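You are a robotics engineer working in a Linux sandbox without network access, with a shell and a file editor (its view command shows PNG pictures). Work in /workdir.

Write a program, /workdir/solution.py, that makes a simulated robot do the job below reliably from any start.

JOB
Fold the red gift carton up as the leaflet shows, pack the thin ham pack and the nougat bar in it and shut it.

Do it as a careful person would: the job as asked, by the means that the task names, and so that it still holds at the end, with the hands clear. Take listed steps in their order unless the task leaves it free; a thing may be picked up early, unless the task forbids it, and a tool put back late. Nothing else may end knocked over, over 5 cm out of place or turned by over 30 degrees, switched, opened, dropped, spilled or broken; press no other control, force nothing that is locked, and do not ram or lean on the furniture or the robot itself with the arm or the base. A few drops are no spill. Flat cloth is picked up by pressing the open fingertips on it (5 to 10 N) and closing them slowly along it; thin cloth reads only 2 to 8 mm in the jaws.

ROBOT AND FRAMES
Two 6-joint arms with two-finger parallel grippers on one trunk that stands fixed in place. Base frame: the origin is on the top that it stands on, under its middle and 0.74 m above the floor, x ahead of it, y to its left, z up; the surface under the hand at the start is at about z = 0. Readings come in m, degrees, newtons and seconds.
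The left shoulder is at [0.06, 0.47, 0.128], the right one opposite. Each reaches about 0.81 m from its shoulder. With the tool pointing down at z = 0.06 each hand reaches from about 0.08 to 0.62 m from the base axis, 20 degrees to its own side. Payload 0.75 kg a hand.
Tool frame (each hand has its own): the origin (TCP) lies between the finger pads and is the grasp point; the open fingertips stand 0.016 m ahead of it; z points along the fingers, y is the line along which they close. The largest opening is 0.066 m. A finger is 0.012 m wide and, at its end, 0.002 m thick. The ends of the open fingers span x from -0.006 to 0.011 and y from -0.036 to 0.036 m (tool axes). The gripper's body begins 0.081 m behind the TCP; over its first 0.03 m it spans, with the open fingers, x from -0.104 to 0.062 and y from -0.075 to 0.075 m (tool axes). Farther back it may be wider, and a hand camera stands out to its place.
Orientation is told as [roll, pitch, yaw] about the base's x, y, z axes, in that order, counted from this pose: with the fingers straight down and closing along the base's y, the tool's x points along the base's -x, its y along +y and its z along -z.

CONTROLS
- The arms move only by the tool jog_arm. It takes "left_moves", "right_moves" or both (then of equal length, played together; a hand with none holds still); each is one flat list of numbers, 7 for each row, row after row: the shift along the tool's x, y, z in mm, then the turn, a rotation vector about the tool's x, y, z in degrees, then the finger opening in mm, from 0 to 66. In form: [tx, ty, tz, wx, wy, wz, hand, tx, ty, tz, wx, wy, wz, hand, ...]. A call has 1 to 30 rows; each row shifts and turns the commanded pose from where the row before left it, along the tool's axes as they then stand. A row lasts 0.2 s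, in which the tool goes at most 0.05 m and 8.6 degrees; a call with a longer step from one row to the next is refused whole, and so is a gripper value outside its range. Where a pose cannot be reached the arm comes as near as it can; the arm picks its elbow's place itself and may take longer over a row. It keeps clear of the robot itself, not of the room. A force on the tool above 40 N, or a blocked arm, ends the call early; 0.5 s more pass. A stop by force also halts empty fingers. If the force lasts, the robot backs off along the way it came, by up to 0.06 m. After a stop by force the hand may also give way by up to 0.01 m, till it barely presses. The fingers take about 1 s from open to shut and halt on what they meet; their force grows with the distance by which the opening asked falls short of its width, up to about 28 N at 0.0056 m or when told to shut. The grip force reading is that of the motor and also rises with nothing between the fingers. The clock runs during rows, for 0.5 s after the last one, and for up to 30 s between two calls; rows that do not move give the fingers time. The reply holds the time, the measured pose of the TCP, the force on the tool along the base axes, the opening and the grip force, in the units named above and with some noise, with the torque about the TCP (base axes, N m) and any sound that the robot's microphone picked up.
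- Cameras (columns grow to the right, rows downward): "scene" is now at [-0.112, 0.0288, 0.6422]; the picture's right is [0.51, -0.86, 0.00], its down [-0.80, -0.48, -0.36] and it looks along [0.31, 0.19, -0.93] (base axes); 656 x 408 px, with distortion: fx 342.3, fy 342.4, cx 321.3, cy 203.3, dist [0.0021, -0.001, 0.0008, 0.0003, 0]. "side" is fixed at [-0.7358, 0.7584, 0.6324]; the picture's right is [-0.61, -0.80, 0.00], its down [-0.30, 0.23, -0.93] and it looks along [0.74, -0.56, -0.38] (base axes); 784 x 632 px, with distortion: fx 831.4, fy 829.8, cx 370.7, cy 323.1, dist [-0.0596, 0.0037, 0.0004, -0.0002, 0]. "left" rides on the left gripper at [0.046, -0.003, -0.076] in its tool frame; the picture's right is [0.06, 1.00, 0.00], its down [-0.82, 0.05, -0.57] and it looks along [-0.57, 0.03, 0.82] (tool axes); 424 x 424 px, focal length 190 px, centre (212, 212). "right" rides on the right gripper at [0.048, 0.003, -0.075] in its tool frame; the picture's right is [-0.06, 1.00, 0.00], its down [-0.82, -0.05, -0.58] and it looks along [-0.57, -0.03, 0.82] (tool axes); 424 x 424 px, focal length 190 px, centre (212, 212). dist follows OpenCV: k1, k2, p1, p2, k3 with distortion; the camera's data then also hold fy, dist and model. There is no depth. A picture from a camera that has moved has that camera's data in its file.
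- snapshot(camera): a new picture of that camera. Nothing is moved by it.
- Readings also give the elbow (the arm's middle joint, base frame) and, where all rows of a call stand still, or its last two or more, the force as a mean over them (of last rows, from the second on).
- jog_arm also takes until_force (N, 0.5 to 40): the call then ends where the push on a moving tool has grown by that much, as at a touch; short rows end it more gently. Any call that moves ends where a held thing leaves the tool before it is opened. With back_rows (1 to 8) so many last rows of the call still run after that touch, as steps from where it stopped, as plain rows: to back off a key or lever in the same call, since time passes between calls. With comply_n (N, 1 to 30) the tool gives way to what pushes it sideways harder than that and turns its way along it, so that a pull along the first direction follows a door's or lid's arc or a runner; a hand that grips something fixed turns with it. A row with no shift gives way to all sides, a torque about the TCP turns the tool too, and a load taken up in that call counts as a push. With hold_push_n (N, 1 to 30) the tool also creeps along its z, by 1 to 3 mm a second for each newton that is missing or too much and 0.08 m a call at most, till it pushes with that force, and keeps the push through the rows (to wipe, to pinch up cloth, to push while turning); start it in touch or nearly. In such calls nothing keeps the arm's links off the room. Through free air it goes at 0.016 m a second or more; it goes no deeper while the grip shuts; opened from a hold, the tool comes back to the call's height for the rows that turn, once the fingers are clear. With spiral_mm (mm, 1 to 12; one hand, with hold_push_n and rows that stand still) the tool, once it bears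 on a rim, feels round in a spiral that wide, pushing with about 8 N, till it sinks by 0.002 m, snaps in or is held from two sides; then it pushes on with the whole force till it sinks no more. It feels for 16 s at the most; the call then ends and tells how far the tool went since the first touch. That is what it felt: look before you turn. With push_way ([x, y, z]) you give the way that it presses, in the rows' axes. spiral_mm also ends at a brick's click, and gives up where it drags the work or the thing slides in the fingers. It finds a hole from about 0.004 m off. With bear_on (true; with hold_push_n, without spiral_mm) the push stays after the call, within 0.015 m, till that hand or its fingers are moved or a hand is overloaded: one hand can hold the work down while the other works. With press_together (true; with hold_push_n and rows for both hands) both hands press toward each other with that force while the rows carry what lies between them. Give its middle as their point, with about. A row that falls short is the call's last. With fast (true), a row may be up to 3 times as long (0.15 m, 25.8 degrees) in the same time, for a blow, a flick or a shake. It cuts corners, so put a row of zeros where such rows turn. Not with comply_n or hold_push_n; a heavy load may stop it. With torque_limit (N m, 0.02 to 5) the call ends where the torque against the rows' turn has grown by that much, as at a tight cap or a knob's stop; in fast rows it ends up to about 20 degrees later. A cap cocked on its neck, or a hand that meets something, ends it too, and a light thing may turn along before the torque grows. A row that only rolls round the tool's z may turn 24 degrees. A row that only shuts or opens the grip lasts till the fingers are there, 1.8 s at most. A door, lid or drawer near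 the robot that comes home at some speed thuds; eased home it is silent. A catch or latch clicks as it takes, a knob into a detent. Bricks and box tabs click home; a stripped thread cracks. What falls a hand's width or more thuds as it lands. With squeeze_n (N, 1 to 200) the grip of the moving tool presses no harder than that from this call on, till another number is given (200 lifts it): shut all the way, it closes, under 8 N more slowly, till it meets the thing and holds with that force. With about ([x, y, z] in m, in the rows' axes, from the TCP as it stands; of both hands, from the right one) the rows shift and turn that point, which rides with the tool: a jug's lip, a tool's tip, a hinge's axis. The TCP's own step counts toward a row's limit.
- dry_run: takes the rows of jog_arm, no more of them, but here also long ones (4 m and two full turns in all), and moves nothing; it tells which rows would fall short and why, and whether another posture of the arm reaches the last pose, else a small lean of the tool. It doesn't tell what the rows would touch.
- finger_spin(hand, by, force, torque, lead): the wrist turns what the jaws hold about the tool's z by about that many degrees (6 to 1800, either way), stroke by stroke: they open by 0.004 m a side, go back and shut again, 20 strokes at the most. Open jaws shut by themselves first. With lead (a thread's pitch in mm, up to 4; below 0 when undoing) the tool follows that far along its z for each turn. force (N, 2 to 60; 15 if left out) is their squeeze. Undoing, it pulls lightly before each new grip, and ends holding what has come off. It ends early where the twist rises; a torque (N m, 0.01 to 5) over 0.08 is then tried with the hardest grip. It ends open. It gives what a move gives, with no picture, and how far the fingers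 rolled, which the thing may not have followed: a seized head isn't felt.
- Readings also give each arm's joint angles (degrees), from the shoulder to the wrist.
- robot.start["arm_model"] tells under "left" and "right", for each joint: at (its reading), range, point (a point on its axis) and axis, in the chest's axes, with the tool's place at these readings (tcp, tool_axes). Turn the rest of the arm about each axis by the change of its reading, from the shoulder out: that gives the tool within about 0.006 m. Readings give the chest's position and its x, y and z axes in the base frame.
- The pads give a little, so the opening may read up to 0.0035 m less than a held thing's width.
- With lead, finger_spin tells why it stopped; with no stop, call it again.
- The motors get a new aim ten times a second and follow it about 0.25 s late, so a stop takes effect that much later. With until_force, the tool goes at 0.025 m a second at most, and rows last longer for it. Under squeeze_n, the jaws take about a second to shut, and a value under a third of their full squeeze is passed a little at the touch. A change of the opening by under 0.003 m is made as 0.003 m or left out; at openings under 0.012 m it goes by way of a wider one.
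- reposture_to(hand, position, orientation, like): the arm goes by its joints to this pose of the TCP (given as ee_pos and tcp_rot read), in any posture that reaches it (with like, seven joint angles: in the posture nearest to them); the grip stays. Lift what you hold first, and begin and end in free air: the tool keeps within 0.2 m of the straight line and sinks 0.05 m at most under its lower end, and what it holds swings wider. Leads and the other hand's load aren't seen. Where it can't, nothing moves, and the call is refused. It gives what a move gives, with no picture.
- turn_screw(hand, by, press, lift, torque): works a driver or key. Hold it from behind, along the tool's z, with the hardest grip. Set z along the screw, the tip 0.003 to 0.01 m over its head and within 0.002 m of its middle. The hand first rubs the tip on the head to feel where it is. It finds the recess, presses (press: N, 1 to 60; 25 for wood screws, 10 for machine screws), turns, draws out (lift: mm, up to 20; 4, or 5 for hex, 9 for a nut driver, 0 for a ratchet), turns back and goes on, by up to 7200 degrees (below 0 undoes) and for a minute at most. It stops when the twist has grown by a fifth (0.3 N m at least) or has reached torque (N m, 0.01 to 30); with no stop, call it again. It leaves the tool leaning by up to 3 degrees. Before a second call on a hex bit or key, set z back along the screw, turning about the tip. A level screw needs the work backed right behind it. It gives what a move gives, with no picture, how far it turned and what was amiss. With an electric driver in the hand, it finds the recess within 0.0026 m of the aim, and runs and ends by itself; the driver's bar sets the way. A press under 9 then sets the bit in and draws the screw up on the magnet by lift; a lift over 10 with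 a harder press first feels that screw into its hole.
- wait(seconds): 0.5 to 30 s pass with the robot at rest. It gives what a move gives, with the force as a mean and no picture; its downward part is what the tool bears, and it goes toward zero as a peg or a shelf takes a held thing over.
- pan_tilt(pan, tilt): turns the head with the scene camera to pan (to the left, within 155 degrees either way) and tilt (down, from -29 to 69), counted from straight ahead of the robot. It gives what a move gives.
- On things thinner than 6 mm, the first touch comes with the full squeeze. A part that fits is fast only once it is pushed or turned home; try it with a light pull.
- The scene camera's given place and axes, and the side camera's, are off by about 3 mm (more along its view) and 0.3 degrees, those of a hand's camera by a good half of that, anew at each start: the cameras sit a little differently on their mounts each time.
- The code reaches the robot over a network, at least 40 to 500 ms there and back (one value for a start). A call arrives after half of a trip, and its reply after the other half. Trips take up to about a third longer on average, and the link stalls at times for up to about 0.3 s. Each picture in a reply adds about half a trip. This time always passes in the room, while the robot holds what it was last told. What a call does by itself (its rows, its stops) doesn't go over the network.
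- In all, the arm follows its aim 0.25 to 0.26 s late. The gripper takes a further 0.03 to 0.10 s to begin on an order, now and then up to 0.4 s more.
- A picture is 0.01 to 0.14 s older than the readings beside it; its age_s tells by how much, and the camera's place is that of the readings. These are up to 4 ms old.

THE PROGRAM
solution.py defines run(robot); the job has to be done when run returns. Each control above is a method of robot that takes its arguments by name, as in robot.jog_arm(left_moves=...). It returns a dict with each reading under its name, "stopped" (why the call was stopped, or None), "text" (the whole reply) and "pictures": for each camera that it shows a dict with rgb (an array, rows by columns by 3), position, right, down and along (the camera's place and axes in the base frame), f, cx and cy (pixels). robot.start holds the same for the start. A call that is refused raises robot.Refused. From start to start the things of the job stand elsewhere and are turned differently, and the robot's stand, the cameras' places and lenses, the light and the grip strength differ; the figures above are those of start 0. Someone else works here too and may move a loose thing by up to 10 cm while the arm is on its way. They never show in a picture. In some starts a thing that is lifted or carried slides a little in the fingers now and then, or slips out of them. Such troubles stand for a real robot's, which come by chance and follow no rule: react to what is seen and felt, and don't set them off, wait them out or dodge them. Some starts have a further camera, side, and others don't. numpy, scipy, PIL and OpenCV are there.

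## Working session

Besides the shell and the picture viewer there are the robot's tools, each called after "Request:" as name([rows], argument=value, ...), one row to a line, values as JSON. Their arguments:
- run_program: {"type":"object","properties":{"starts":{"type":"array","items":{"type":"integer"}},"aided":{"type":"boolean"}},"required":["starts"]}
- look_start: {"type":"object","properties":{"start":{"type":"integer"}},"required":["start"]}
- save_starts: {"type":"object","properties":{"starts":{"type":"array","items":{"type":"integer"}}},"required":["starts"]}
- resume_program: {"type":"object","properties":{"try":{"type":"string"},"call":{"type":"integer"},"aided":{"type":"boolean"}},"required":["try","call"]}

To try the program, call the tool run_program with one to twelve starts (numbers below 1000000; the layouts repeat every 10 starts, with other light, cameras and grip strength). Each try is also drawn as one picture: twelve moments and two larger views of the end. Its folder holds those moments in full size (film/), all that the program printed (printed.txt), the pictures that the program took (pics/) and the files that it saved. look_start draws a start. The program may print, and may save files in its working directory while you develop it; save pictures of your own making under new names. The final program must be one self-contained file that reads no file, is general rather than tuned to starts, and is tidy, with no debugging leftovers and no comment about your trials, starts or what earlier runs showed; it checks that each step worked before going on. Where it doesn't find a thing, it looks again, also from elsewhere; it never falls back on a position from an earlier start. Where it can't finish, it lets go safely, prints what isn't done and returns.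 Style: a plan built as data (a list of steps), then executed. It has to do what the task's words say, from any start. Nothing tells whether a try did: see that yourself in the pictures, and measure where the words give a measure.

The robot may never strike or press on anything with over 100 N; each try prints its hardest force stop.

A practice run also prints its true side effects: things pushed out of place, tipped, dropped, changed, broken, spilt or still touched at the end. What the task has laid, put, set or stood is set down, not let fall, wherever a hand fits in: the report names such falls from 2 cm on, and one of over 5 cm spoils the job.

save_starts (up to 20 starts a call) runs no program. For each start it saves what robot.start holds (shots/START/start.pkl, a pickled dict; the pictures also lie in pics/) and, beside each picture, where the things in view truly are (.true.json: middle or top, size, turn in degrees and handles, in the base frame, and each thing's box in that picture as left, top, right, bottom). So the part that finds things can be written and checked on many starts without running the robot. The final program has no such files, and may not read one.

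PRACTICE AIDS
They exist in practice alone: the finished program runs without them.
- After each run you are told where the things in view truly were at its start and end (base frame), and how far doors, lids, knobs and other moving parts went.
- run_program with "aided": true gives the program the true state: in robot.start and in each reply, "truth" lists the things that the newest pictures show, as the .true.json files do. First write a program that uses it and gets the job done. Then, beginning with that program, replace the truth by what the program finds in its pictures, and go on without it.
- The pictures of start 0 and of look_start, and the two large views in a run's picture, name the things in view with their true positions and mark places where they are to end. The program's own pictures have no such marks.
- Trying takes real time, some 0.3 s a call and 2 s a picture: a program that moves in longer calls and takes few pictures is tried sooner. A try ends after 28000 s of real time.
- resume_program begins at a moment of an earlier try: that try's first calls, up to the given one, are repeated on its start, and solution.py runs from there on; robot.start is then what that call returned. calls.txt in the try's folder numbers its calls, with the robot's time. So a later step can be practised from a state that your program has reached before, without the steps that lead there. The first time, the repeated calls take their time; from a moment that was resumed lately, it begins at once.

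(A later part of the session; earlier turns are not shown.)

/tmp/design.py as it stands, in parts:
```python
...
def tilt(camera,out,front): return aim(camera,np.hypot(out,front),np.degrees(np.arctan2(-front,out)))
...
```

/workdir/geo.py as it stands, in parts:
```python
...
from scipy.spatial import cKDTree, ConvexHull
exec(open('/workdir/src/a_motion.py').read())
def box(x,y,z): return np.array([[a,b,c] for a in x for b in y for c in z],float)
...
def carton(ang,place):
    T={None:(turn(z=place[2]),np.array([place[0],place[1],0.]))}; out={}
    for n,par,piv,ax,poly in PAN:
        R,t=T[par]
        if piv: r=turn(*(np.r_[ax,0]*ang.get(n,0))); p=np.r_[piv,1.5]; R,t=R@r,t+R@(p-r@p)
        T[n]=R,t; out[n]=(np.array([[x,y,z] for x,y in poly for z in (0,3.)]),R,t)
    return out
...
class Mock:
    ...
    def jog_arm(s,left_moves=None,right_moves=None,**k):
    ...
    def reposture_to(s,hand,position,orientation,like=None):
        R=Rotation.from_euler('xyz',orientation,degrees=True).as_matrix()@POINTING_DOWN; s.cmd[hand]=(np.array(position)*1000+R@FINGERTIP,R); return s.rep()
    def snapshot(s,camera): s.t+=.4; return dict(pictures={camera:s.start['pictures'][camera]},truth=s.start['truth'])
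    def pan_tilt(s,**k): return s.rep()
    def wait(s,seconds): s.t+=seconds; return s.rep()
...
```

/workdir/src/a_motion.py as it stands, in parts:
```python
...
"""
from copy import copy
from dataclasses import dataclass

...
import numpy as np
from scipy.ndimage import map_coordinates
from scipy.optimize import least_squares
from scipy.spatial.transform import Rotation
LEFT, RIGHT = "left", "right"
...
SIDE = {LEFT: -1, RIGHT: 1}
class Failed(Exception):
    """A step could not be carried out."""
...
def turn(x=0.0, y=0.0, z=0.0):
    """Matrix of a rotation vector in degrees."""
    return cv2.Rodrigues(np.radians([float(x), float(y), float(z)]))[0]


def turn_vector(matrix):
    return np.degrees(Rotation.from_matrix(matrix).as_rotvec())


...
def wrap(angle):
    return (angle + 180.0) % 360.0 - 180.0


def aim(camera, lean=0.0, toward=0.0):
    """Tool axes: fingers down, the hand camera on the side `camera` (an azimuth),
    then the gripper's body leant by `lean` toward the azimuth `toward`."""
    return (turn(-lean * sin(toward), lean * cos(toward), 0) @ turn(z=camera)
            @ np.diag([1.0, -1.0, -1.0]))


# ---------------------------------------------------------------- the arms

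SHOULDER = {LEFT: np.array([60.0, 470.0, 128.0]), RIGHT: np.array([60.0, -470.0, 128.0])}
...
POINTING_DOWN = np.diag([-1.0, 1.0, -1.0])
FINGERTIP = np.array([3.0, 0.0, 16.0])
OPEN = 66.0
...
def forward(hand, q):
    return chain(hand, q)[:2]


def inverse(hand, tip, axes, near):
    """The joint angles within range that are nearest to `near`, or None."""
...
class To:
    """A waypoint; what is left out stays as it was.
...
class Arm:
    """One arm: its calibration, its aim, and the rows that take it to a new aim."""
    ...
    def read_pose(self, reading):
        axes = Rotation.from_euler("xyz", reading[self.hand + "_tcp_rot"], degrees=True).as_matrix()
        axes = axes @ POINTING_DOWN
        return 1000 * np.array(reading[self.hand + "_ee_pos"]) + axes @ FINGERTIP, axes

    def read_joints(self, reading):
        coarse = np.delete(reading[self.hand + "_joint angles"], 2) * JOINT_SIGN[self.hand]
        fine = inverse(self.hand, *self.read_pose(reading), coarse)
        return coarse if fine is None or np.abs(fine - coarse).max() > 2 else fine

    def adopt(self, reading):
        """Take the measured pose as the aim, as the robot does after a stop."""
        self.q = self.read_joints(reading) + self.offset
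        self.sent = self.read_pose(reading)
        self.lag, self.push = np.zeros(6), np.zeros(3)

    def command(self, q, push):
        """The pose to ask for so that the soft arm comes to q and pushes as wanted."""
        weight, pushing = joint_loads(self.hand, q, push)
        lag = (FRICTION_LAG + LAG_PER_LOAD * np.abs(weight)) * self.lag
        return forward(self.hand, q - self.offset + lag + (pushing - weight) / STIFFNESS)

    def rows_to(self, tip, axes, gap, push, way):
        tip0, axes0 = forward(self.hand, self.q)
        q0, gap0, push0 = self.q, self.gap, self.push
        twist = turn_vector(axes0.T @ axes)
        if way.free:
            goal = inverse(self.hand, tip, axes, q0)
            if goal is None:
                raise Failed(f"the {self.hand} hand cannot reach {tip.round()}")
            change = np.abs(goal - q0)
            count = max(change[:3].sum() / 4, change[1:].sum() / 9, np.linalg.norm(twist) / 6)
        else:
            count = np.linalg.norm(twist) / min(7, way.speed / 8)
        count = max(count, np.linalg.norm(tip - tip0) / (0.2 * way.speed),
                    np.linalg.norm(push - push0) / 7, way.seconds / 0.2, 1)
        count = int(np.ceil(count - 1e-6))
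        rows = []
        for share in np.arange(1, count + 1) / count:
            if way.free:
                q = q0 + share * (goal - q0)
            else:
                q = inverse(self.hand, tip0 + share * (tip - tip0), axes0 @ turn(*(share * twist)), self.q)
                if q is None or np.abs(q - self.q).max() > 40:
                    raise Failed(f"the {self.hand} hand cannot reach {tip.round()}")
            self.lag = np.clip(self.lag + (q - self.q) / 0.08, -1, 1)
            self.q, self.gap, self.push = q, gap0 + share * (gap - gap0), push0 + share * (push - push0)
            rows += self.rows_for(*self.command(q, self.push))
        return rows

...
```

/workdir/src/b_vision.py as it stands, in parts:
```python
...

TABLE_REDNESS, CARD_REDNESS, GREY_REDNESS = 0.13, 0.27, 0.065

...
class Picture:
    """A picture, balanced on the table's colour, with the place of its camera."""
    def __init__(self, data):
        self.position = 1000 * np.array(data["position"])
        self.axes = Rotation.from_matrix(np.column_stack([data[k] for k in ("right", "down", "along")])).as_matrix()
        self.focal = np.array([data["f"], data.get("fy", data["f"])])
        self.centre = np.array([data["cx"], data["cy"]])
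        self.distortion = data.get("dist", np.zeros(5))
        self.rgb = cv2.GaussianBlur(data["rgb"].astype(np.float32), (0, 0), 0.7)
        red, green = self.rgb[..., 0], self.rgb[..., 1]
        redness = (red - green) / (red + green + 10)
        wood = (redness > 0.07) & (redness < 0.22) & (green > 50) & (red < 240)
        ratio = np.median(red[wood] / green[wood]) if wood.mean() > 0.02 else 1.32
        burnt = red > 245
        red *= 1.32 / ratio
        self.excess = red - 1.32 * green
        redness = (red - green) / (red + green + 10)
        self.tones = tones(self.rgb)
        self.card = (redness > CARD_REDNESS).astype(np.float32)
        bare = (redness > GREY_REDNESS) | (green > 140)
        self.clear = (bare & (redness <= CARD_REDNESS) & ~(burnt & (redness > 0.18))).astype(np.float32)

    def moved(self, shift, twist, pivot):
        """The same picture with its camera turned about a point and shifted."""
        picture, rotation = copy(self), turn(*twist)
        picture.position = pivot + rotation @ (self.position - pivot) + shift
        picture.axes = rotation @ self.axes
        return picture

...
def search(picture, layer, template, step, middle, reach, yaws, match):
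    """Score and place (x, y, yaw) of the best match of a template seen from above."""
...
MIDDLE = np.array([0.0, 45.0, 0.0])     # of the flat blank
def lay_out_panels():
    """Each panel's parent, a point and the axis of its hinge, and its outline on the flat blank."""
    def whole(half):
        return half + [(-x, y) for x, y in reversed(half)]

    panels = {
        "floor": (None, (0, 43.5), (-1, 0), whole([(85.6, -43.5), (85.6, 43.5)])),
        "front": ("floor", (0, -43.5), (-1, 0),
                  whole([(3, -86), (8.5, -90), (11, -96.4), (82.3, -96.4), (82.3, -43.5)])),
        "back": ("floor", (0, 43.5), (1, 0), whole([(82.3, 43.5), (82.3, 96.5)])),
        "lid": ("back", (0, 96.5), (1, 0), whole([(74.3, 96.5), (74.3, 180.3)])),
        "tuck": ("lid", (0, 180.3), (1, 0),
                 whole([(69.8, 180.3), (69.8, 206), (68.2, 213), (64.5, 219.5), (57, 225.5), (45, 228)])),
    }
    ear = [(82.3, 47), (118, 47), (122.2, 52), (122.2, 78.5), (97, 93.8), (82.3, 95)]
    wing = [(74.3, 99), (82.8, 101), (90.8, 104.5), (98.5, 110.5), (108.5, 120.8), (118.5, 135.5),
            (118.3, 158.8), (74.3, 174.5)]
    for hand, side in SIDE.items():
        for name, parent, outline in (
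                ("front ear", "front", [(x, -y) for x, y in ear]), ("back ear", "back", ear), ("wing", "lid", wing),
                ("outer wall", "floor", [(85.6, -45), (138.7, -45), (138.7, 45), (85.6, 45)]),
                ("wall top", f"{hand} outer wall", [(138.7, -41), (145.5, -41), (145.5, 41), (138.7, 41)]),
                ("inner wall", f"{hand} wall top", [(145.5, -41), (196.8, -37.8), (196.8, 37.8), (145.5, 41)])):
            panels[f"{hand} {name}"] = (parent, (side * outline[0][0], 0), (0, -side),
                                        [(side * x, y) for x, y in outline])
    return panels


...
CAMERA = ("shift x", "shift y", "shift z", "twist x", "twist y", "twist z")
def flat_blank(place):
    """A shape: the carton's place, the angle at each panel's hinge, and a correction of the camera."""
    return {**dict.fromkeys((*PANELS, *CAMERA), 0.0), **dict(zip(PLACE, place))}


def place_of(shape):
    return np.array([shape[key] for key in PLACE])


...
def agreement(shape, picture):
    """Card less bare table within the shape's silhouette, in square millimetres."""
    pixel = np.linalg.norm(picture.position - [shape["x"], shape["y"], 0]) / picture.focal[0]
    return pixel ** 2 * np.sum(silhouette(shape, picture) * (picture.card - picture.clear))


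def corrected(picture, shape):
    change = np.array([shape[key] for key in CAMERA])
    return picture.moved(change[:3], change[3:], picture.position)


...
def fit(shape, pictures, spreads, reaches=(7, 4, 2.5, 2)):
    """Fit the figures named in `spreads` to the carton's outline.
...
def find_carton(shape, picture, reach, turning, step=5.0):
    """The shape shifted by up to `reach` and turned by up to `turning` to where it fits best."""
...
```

```bash
cd /workdir && cp src/a_motion.py keep/a_motion_old.py
python - <<'E'
s=open('src/a_motion.py').read()
a=s.index("    def rows_to(self"); 
s=s[:a]+'''    def poses_to(self, tip, axes, gap, push, way):
        """The poses to ask for, one for each row, on the way to a new aim."""
        tip0, axes0 = forward(self.hand, self.q)
        q0, gap0, push0 = self.q, self.gap, self.push
        twist = turn_vector(axes0.T @ axes)
        goal = inverse(self.hand, tip, axes, q0)
        if goal is None:
            raise Failed(f"the {self.hand} hand cannot reach {tip.round()}")
        if way.free:
            change = np.abs(goal - q0)
            count = max(change[:3].sum() / 4, change[1:].sum() / 9, np.linalg.norm(twist) / 6)
        else:
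            count = np.linalg.norm(twist) / min(7, way.speed / 8)
        count = max(count, np.linalg.norm(tip - tip0) / (0.2 * way.speed),
                    np.linalg.norm(push - push0) / 7, way.seconds / 0.2, 1)
        count = int(np.ceil(count - 1e-6))
        poses = []
        for share in np.arange(1, count + 1) / count:
            if way.free:
                q = q0 + share * (goal - q0)
            else:
                q = inverse(self.hand, tip0 + share * (tip - tip0), axes0 @ turn(*(share * twist)), self.q)
                if q is None or np.abs(q - self.q).max() > 40:
                    raise Failed(f"the {self.hand} hand has no straight way to {tip.round()}")
            self.lag = np.clip(self.lag + (q - self.q) / 0.08, -1, 1)
            self.q, self.gap, self.push = q, gap0 + share * (gap - gap0), push0 + share * (push - push0)
            poses.append((*self.command(q, self.push), self.gap))
        return poses

    def row_toward(self, tip, axes, gap):
        """One row from the last pose sent toward this one, and whether it gets there."""
        tip0, axes0 = self.sent
        centre0 = tip0 - axes0 @ FINGERTIP
        shift, twist = tip - axes @ FINGERTIP - centre0, turn_vector(axes0.T @ axes)
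        count = int(max(np.linalg.norm(shift) / 49, np.linalg.norm(twist) / 8.5)) + 1
        axes = axes0 @ turn(*(twist / count))
        self.sent = centre0 + shift / count + axes @ FINGERTIP, axes
        return [round(float(value), 4) for value in (*(axes0.T @ shift / count), *(twist / count), gap)], count == 1


class Rig:
    """Both arms, moved in a frame on the table.

    In the carton's frame the left hand's waypoints are mirrored, so that +x is each
    hand's own side and one set of figures serves both ends of the carton.
    """

    def __init__(self, robot):
        self.robot = robot
        self.reading, self.clicks = robot.start, 0
        self.arms = {hand: Arm(hand, robot.start) for hand in SIDE}
        self.use_frame()

    def use_frame(self, place=(0.0, 0.0, 0.0), mirrored=False):
        self.origin = np.array([place[0], place[1], 0.0])
        self.frame = {hand: turn(z=place[2]) @ np.diag([SIDE[hand] if mirrored else 1, 1, 1]) for hand in SIDE}

    def to_base(self, hand, point, axes):
        frame = self.frame[hand]
        return self.origin + frame @ point, frame @ axes @ np.diag([1, round(np.linalg.det(frame)), 1])

    def to_frame(self, hand, point, axes):
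        frame = self.frame[hand]
        return frame.T @ (point - self.origin), frame.T @ axes @ np.diag([1, round(np.linalg.det(frame)), 1])

    def pose(self, hand):
        """The middle between the fingertips and the tool's axes, by the latest reading."""
        arm = self.arms[hand]
        return self.to_frame(hand, *forward(hand, arm.read_joints(self.reading) + arm.offset))

    def width(self, hand):
        return 1000 * self.reading[hand + "_gripper_width"]

    def plan(self, hand, ways):
        """An arm as it is after the waypoints, and the poses that take it through them."""
        arm, poses = copy(self.arms[hand]), []
        for way in ways:
            tip, axes = self.to_frame(hand, *forward(hand, arm.q))
            axes = axes if way.axes is None else way.axes
            gap = arm.gap if way.gap is None else way.gap
            push = arm.push if way.push is None else self.frame[hand] @ np.array(way.push, float)
            if way.point is not None:
                tip = np.array(way.point, float)
                if way.jaw is not None:
                    tip -= axes[:, 1] * np.sign(axes[:, 1] @ way.jaw) * gap / 2
            poses += arm.poses_to(*self.to_base(hand, tip, axes), gap, push, way)
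        return arm, poses

    def can_move(self, hand, *ways):
        try:
            self.plan(hand, ways)
        except Failed:
            return False
        return True

    def move(self, hand, *ways, carrying=False, **options):
        """Play the waypoints. Card that leaves the fingers is no reason to stop, unless `carrying`."""
        arm, poses = self.plan(hand, ways)
        self.arms[hand], done = arm, 0
        while done < len(poses):
            rows, aims = [], []
            while done < len(poses) and len(aims) < 30:
                row, arrived = arm.row_toward(*poses[done])
                rows += row
                aims.append(done)
                done += arrived
            self.note(self.robot.jog_arm(**{hand + "_moves": rows}, **options))
            stopped = self.reading["stopped"]
            row = re.search(r"row (\\d+).*left the tool", stopped or "")
            if row and not carrying:
                arm.sent, done = arm.read_pose(self.reading), aims[min(int(row[1]), len(aims)) - 1]
            elif stopped:
                arm.adopt(self.reading)
                raise Failed(f"a move was stopped ({stopped})")

    def note(self, reading):
        self.reading = reading
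        self.clicks += len(re.findall(r"heard:.*click", reading["text"]))

    def pause(self, seconds):
        self.note(self.robot.wait(seconds=seconds))

    def anchor(self, hand):
        """Give a hand in free air an absolute aim, from which its rows then count."""
        arm = self.arms[hand]
        arm.adopt(self.reading)
        tip, axes = arm.command(arm.q, arm.push)
        self.note(self.robot.reposture_to(
            hand=hand, position=list((tip - axes @ FINGERTIP) / 1000),
            orientation=list(Rotation.from_matrix(axes @ POINTING_DOWN).as_euler("xyz", degrees=True)),
            like=list(self.reading[hand + "_joint angles"])))
        arm.sent = tip, axes
'''
s=s.replace("from copy import copy\n","import re\nfrom copy import copy\n").replace("from scipy.ndimage import map_coordinates\n","")
s=s.replace('''# ---------------------------------------------------------------- the arms
''','''def tilt(camera, out, front):
    """Tool axes with the gripper's body leant outward and toward the front."""
    return aim(camera, np.hypot(out, front), np.degrees(np.arctan2(-front, out)))


def rolled(roll, out):
    """Tool axes leant outward, the jaws' line then turned about the lid's hinge."""
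    return turn(x=roll) @ aim(0, out, 0)


# ---------------------------------------------------------------- the arms
''')
open('src/a_motion.py','w').write(s)
s=open('src/b_vision.py').read()
s=s.replace('''"back": ("floor", (0, 43.5)''','''"back": (None, (0, 43.5)''')
s=s.replace('''        bare = (redness > GREY_REDNESS) | (green > 140)
''','''        self.wood = ((redness > GREY_REDNESS) & (redness <= CARD_REDNESS)).astype(np.float32)
        bare = (redness > GREY_REDNESS) | (green > 140)
''')
s=s.replace("TABLE_REDNESS, CARD_REDNESS, GREY_REDNESS = 0.13, 0.27, 0.065","CARD_REDNESS, GREY_REDNESS = 0.27, 0.065")
open('src/b_vision.py','w').write(s)
E
cat > src/c_cell.py <<'E'


# ---------------------------------------------------------------- arms and cameras together

SCENE = "scene"
WORK_PLACE = np.array([295.0, 0.0, -90.0])
SPREADS = {"x": 6, "y": 6, "yaw": 3, "front": 2, "back": 4, "lid": 8, "tuck": 8, "left wing": 5, "right wing": 5}


class Cell(Rig):
    """The arms, the cameras with their calibration, and what is known of the carton."""

    def __init__(self, robot):
        super().__init__(robot)
        self.mounts = {}
        for hand, arm in self.arms.items():
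            tip, axes = arm.read_pose(robot.start)
            picture = Picture(robot.start["pictures"][hand])
            self.mounts[hand] = axes.T @ (picture.position - tip), axes.T @ picture.axes
        self.camera_errors = {camera: np.zeros(6) for camera in (LEFT, RIGHT, SCENE)}
        self.shape = None                   # the carton as it was last seen
        self.folds = {}                     # the angles that its hinges are taken to have
        self.holds = dict.fromkeys(SIDE)    # where each hand holds it down

    def camera_pose(self, hand, q, error):
        tip, axes = forward(hand, q)
        offset, mount = self.mounts[hand]
        return tip + axes @ (offset + error[:3]), axes @ turn(*error[3:]) @ mount

    def picture(self, camera):
        """A new picture, with its camera where calibration puts it."""
        picture = Picture(self.robot.snapshot(camera=camera)["pictures"][camera])
        error = self.camera_errors[camera]
        if camera == SCENE:
            return picture.moved(error[:3], error[3:], picture.position)
        arm, (offset, mount) = self.arms[camera], self.mounts[camera]
        axes = picture.axes @ mount.T
        read = arm.read_joints(self.reading)
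        joints = inverse(camera, picture.position - axes @ offset, axes, read)
        picture.joints = read if joints is None else joints
        picture.position, picture.axes = self.camera_pose(camera, picture.joints + arm.offset, error)
        return picture

    def fit_carton(self, shape, pictures, loose):
        """The carton near `shape`, or None; each hinge in `loose` may be at any of its angles."""
        for hinge, angles in loose.items():
            angle = max(angles, key=lambda angle: sum(agreement({**shape, hinge: angle}, p) for p in pictures)
                        - 0.5 * abs(angle - shape[hinge]))
            shape = {**shape, hinge: angle}
        shape, points, share = fit(shape, pictures, {**SPREADS, **dict.fromkeys(loose, 8)})
        return shape if points > 45 and share > 0.6 else None

    def look(self, loose=None, cameras=(SCENE,)):
        """Find the carton anew, and let waypoints count from it."""
        shape = {**flat_blank(place_of(self.shape)), **self.folds}
        pictures = [self.picture(camera) for camera in cameras]
        found = (self.fit_carton(shape, pictures, loose or {})
                 or self.fit_carton(find_carton(shape, pictures[0], 150, 45), pictures, loose or {}))
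        if found is None:
            raise Failed("the carton isn't seen in the shape that it should have")
        self.shape = found
        self.use_carton_frame()
        return found

    def use_carton_frame(self):
        self.use_frame(place_of(self.shape), mirrored=True)

    def park(self, hand):
        """Take a hand that is in free air up and out to its own side."""
        self.use_frame(WORK_PLACE, mirrored=True)
        tip, _ = self.pose(hand)
        self.move(hand, To((*tip[:2], max(tip[2], 130)), push=(0, 0, 0)), To((330, -50, 160), aim(0, 20, 0), free=True))
        if self.shape:
            self.use_carton_frame()


# ---------------------------------------------------------------- finding the blank, and calibration

# Views of the flat blank: the camera's side, the hand's lean, where it leans, the distance.
VIEWS = ((90, 25, -60, 240), (90, 20, 60, 240), (45, 40, -45, 230), (0, 35, 45, 250), (0, 50, 0, 270),
         (-60, 40, -45, 280), (-90, 55, 25, 260), (-110, 50, 0, 300), (-120, 25, -60, 300))
SIGHT = np.array([-0.28, 0.0, 0.96])    # the hand camera's best line of sight, in the tool's axes
HEAD_POSES = ((0, 58), (30, 60), (-30, 60), (60, 60))


def find_blank(cell, attempt):
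    cell.pause(0.5)
    for hand in SIDE:
        cell.anchor(hand)
        cell.park(hand)
    for pan, head_tilt in HEAD_POSES:
        cell.robot.pan_tilt(pan=pan, tilt=head_tilt)
        picture = cell.picture(SCENE)
        shape = find_carton(flat_blank((250, 0, 0)), picture, 400, 180)
        cell.shape = cell.fit_carton(shape, [picture], {})
        if cell.shape:
            break
    cell.robot.pan_tilt(pan=HEAD_POSES[0][0], tilt=HEAD_POSES[0][1])
    if not cell.shape:
        raise Failed("the flat carton isn't seen")


def sight_blank(cell, hand, views):
    """Joint angles, and the camera's place and axes in the blank's frame, for each view in reach."""
    blank = flat_blank(place_of(cell.shape))
    middle = place_of(blank) * [1, 1, 0] + turn(z=blank["yaw"]) @ MIDDLE
    outward = SIDE[hand] * (SHOULDER[hand] + [200, 0, 0] - middle)
    cell.use_frame((*middle[:2], np.degrees(np.arctan2(outward[1], outward[0]))), mirrored=True)
    sightings = []
    for camera, lean, toward, distance in views:
        axes = aim(camera, lean, toward)
        tip = [20, -10, 0] - axes @ (distance * SIGHT + cell.mounts[hand][0])
        wrist = cell.to_base(hand, tip - 215 * axes[:, 2], axes)[0]
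        ways = To(tip, axes, OPEN, free=True), To(seconds=0.4)
        if wrist[0] > 480 or np.linalg.norm((wrist - SHOULDER[hand])[:2]) < 130 or not cell.can_move(hand, *ways):
            continue
        cell.move(hand, *ways)
        picture = cell.picture(hand)
        shape, points, share = fit(find_carton(blank, picture, 70, 10), [picture],
                                   dict(zip(CAMERA, (15, 15, 15, 4, 4, 4))), (20, 12, 7, 4, 2.5, 2))
        if points > 100 and share > 0.7:
            seen, rotation = corrected(picture, shape), turn(z=-shape["yaw"])
            sightings.append((picture.joints, rotation @ (seen.position - place_of(shape) * [1, 1, 0]),
                              rotation @ seen.axes))
    cell.park(hand)
    return sightings


def calibrate(cell, attempt, views, least):
    """Find the joints' offsets and the cameras' errors from views of the flat blank."""
    before = place_of(cell.look())
    sightings = {hand: sight_blank(cell, hand, views) for hand in SIDE}
    picture = cell.picture(SCENE)
    if np.abs(wrap(place_of(cell.look()) - before)).max() > 2 or min(map(len, sightings.values())) < least:
        raise Failed("too few steady views of the blank")
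    arm_spreads = [3, 3, 3, 3, 3, 3, 2, 2, 2, 0.2, 0.2, 0.2]
    spreads = np.array([4, 4, 0.5, *arm_spreads, *arm_spreads])

    def misses(steps):
        figures, found = steps * spreads, [steps]
        place = before + figures[:3]
        for hand, errors in zip(SIDE, figures[3:].reshape(2, 12)):
            for joints, position, axes in sightings[hand]:
                model_position, model_axes = cell.camera_pose(hand, joints + errors[:6], errors[6:])
                position, axes = place * [1, 1, 0] + turn(z=place[2]) @ position, turn(z=place[2]) @ axes
                found += [(position - model_position + (axes - model_axes) @ [0, -60, 170]) / 0.7,
                          turn_vector(axes @ model_axes.T) / 0.2]
        return np.concatenate(found)

    result = least_squares(misses, np.zeros(len(spreads)), loss="soft_l1", f_scale=2)
    if np.median(np.abs(result.fun[len(spreads):])) > 2:
        raise Failed("the views of the blank don't agree")
    figures = result.x * spreads
    for hand, errors in zip(SIDE, figures[3:].reshape(2, 12)):
        arm = cell.arms[hand]
        arm.q, arm.offset, cell.camera_errors[hand] = arm.q + errors[:6] - arm.offset, errors[:6], errors[6:]
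    cell.shape = flat_blank(before + figures[:3])
    shape, _, _ = fit(cell.shape, [picture], dict(zip(CAMERA, (3, 3, 4, 0.3, 0.3, 0.3))))
    cell.camera_errors[SCENE] = cell.camera_errors[SCENE] + [shape[key] for key in CAMERA]
    cell.use_carton_frame()
E
```

```text
(no output)
```

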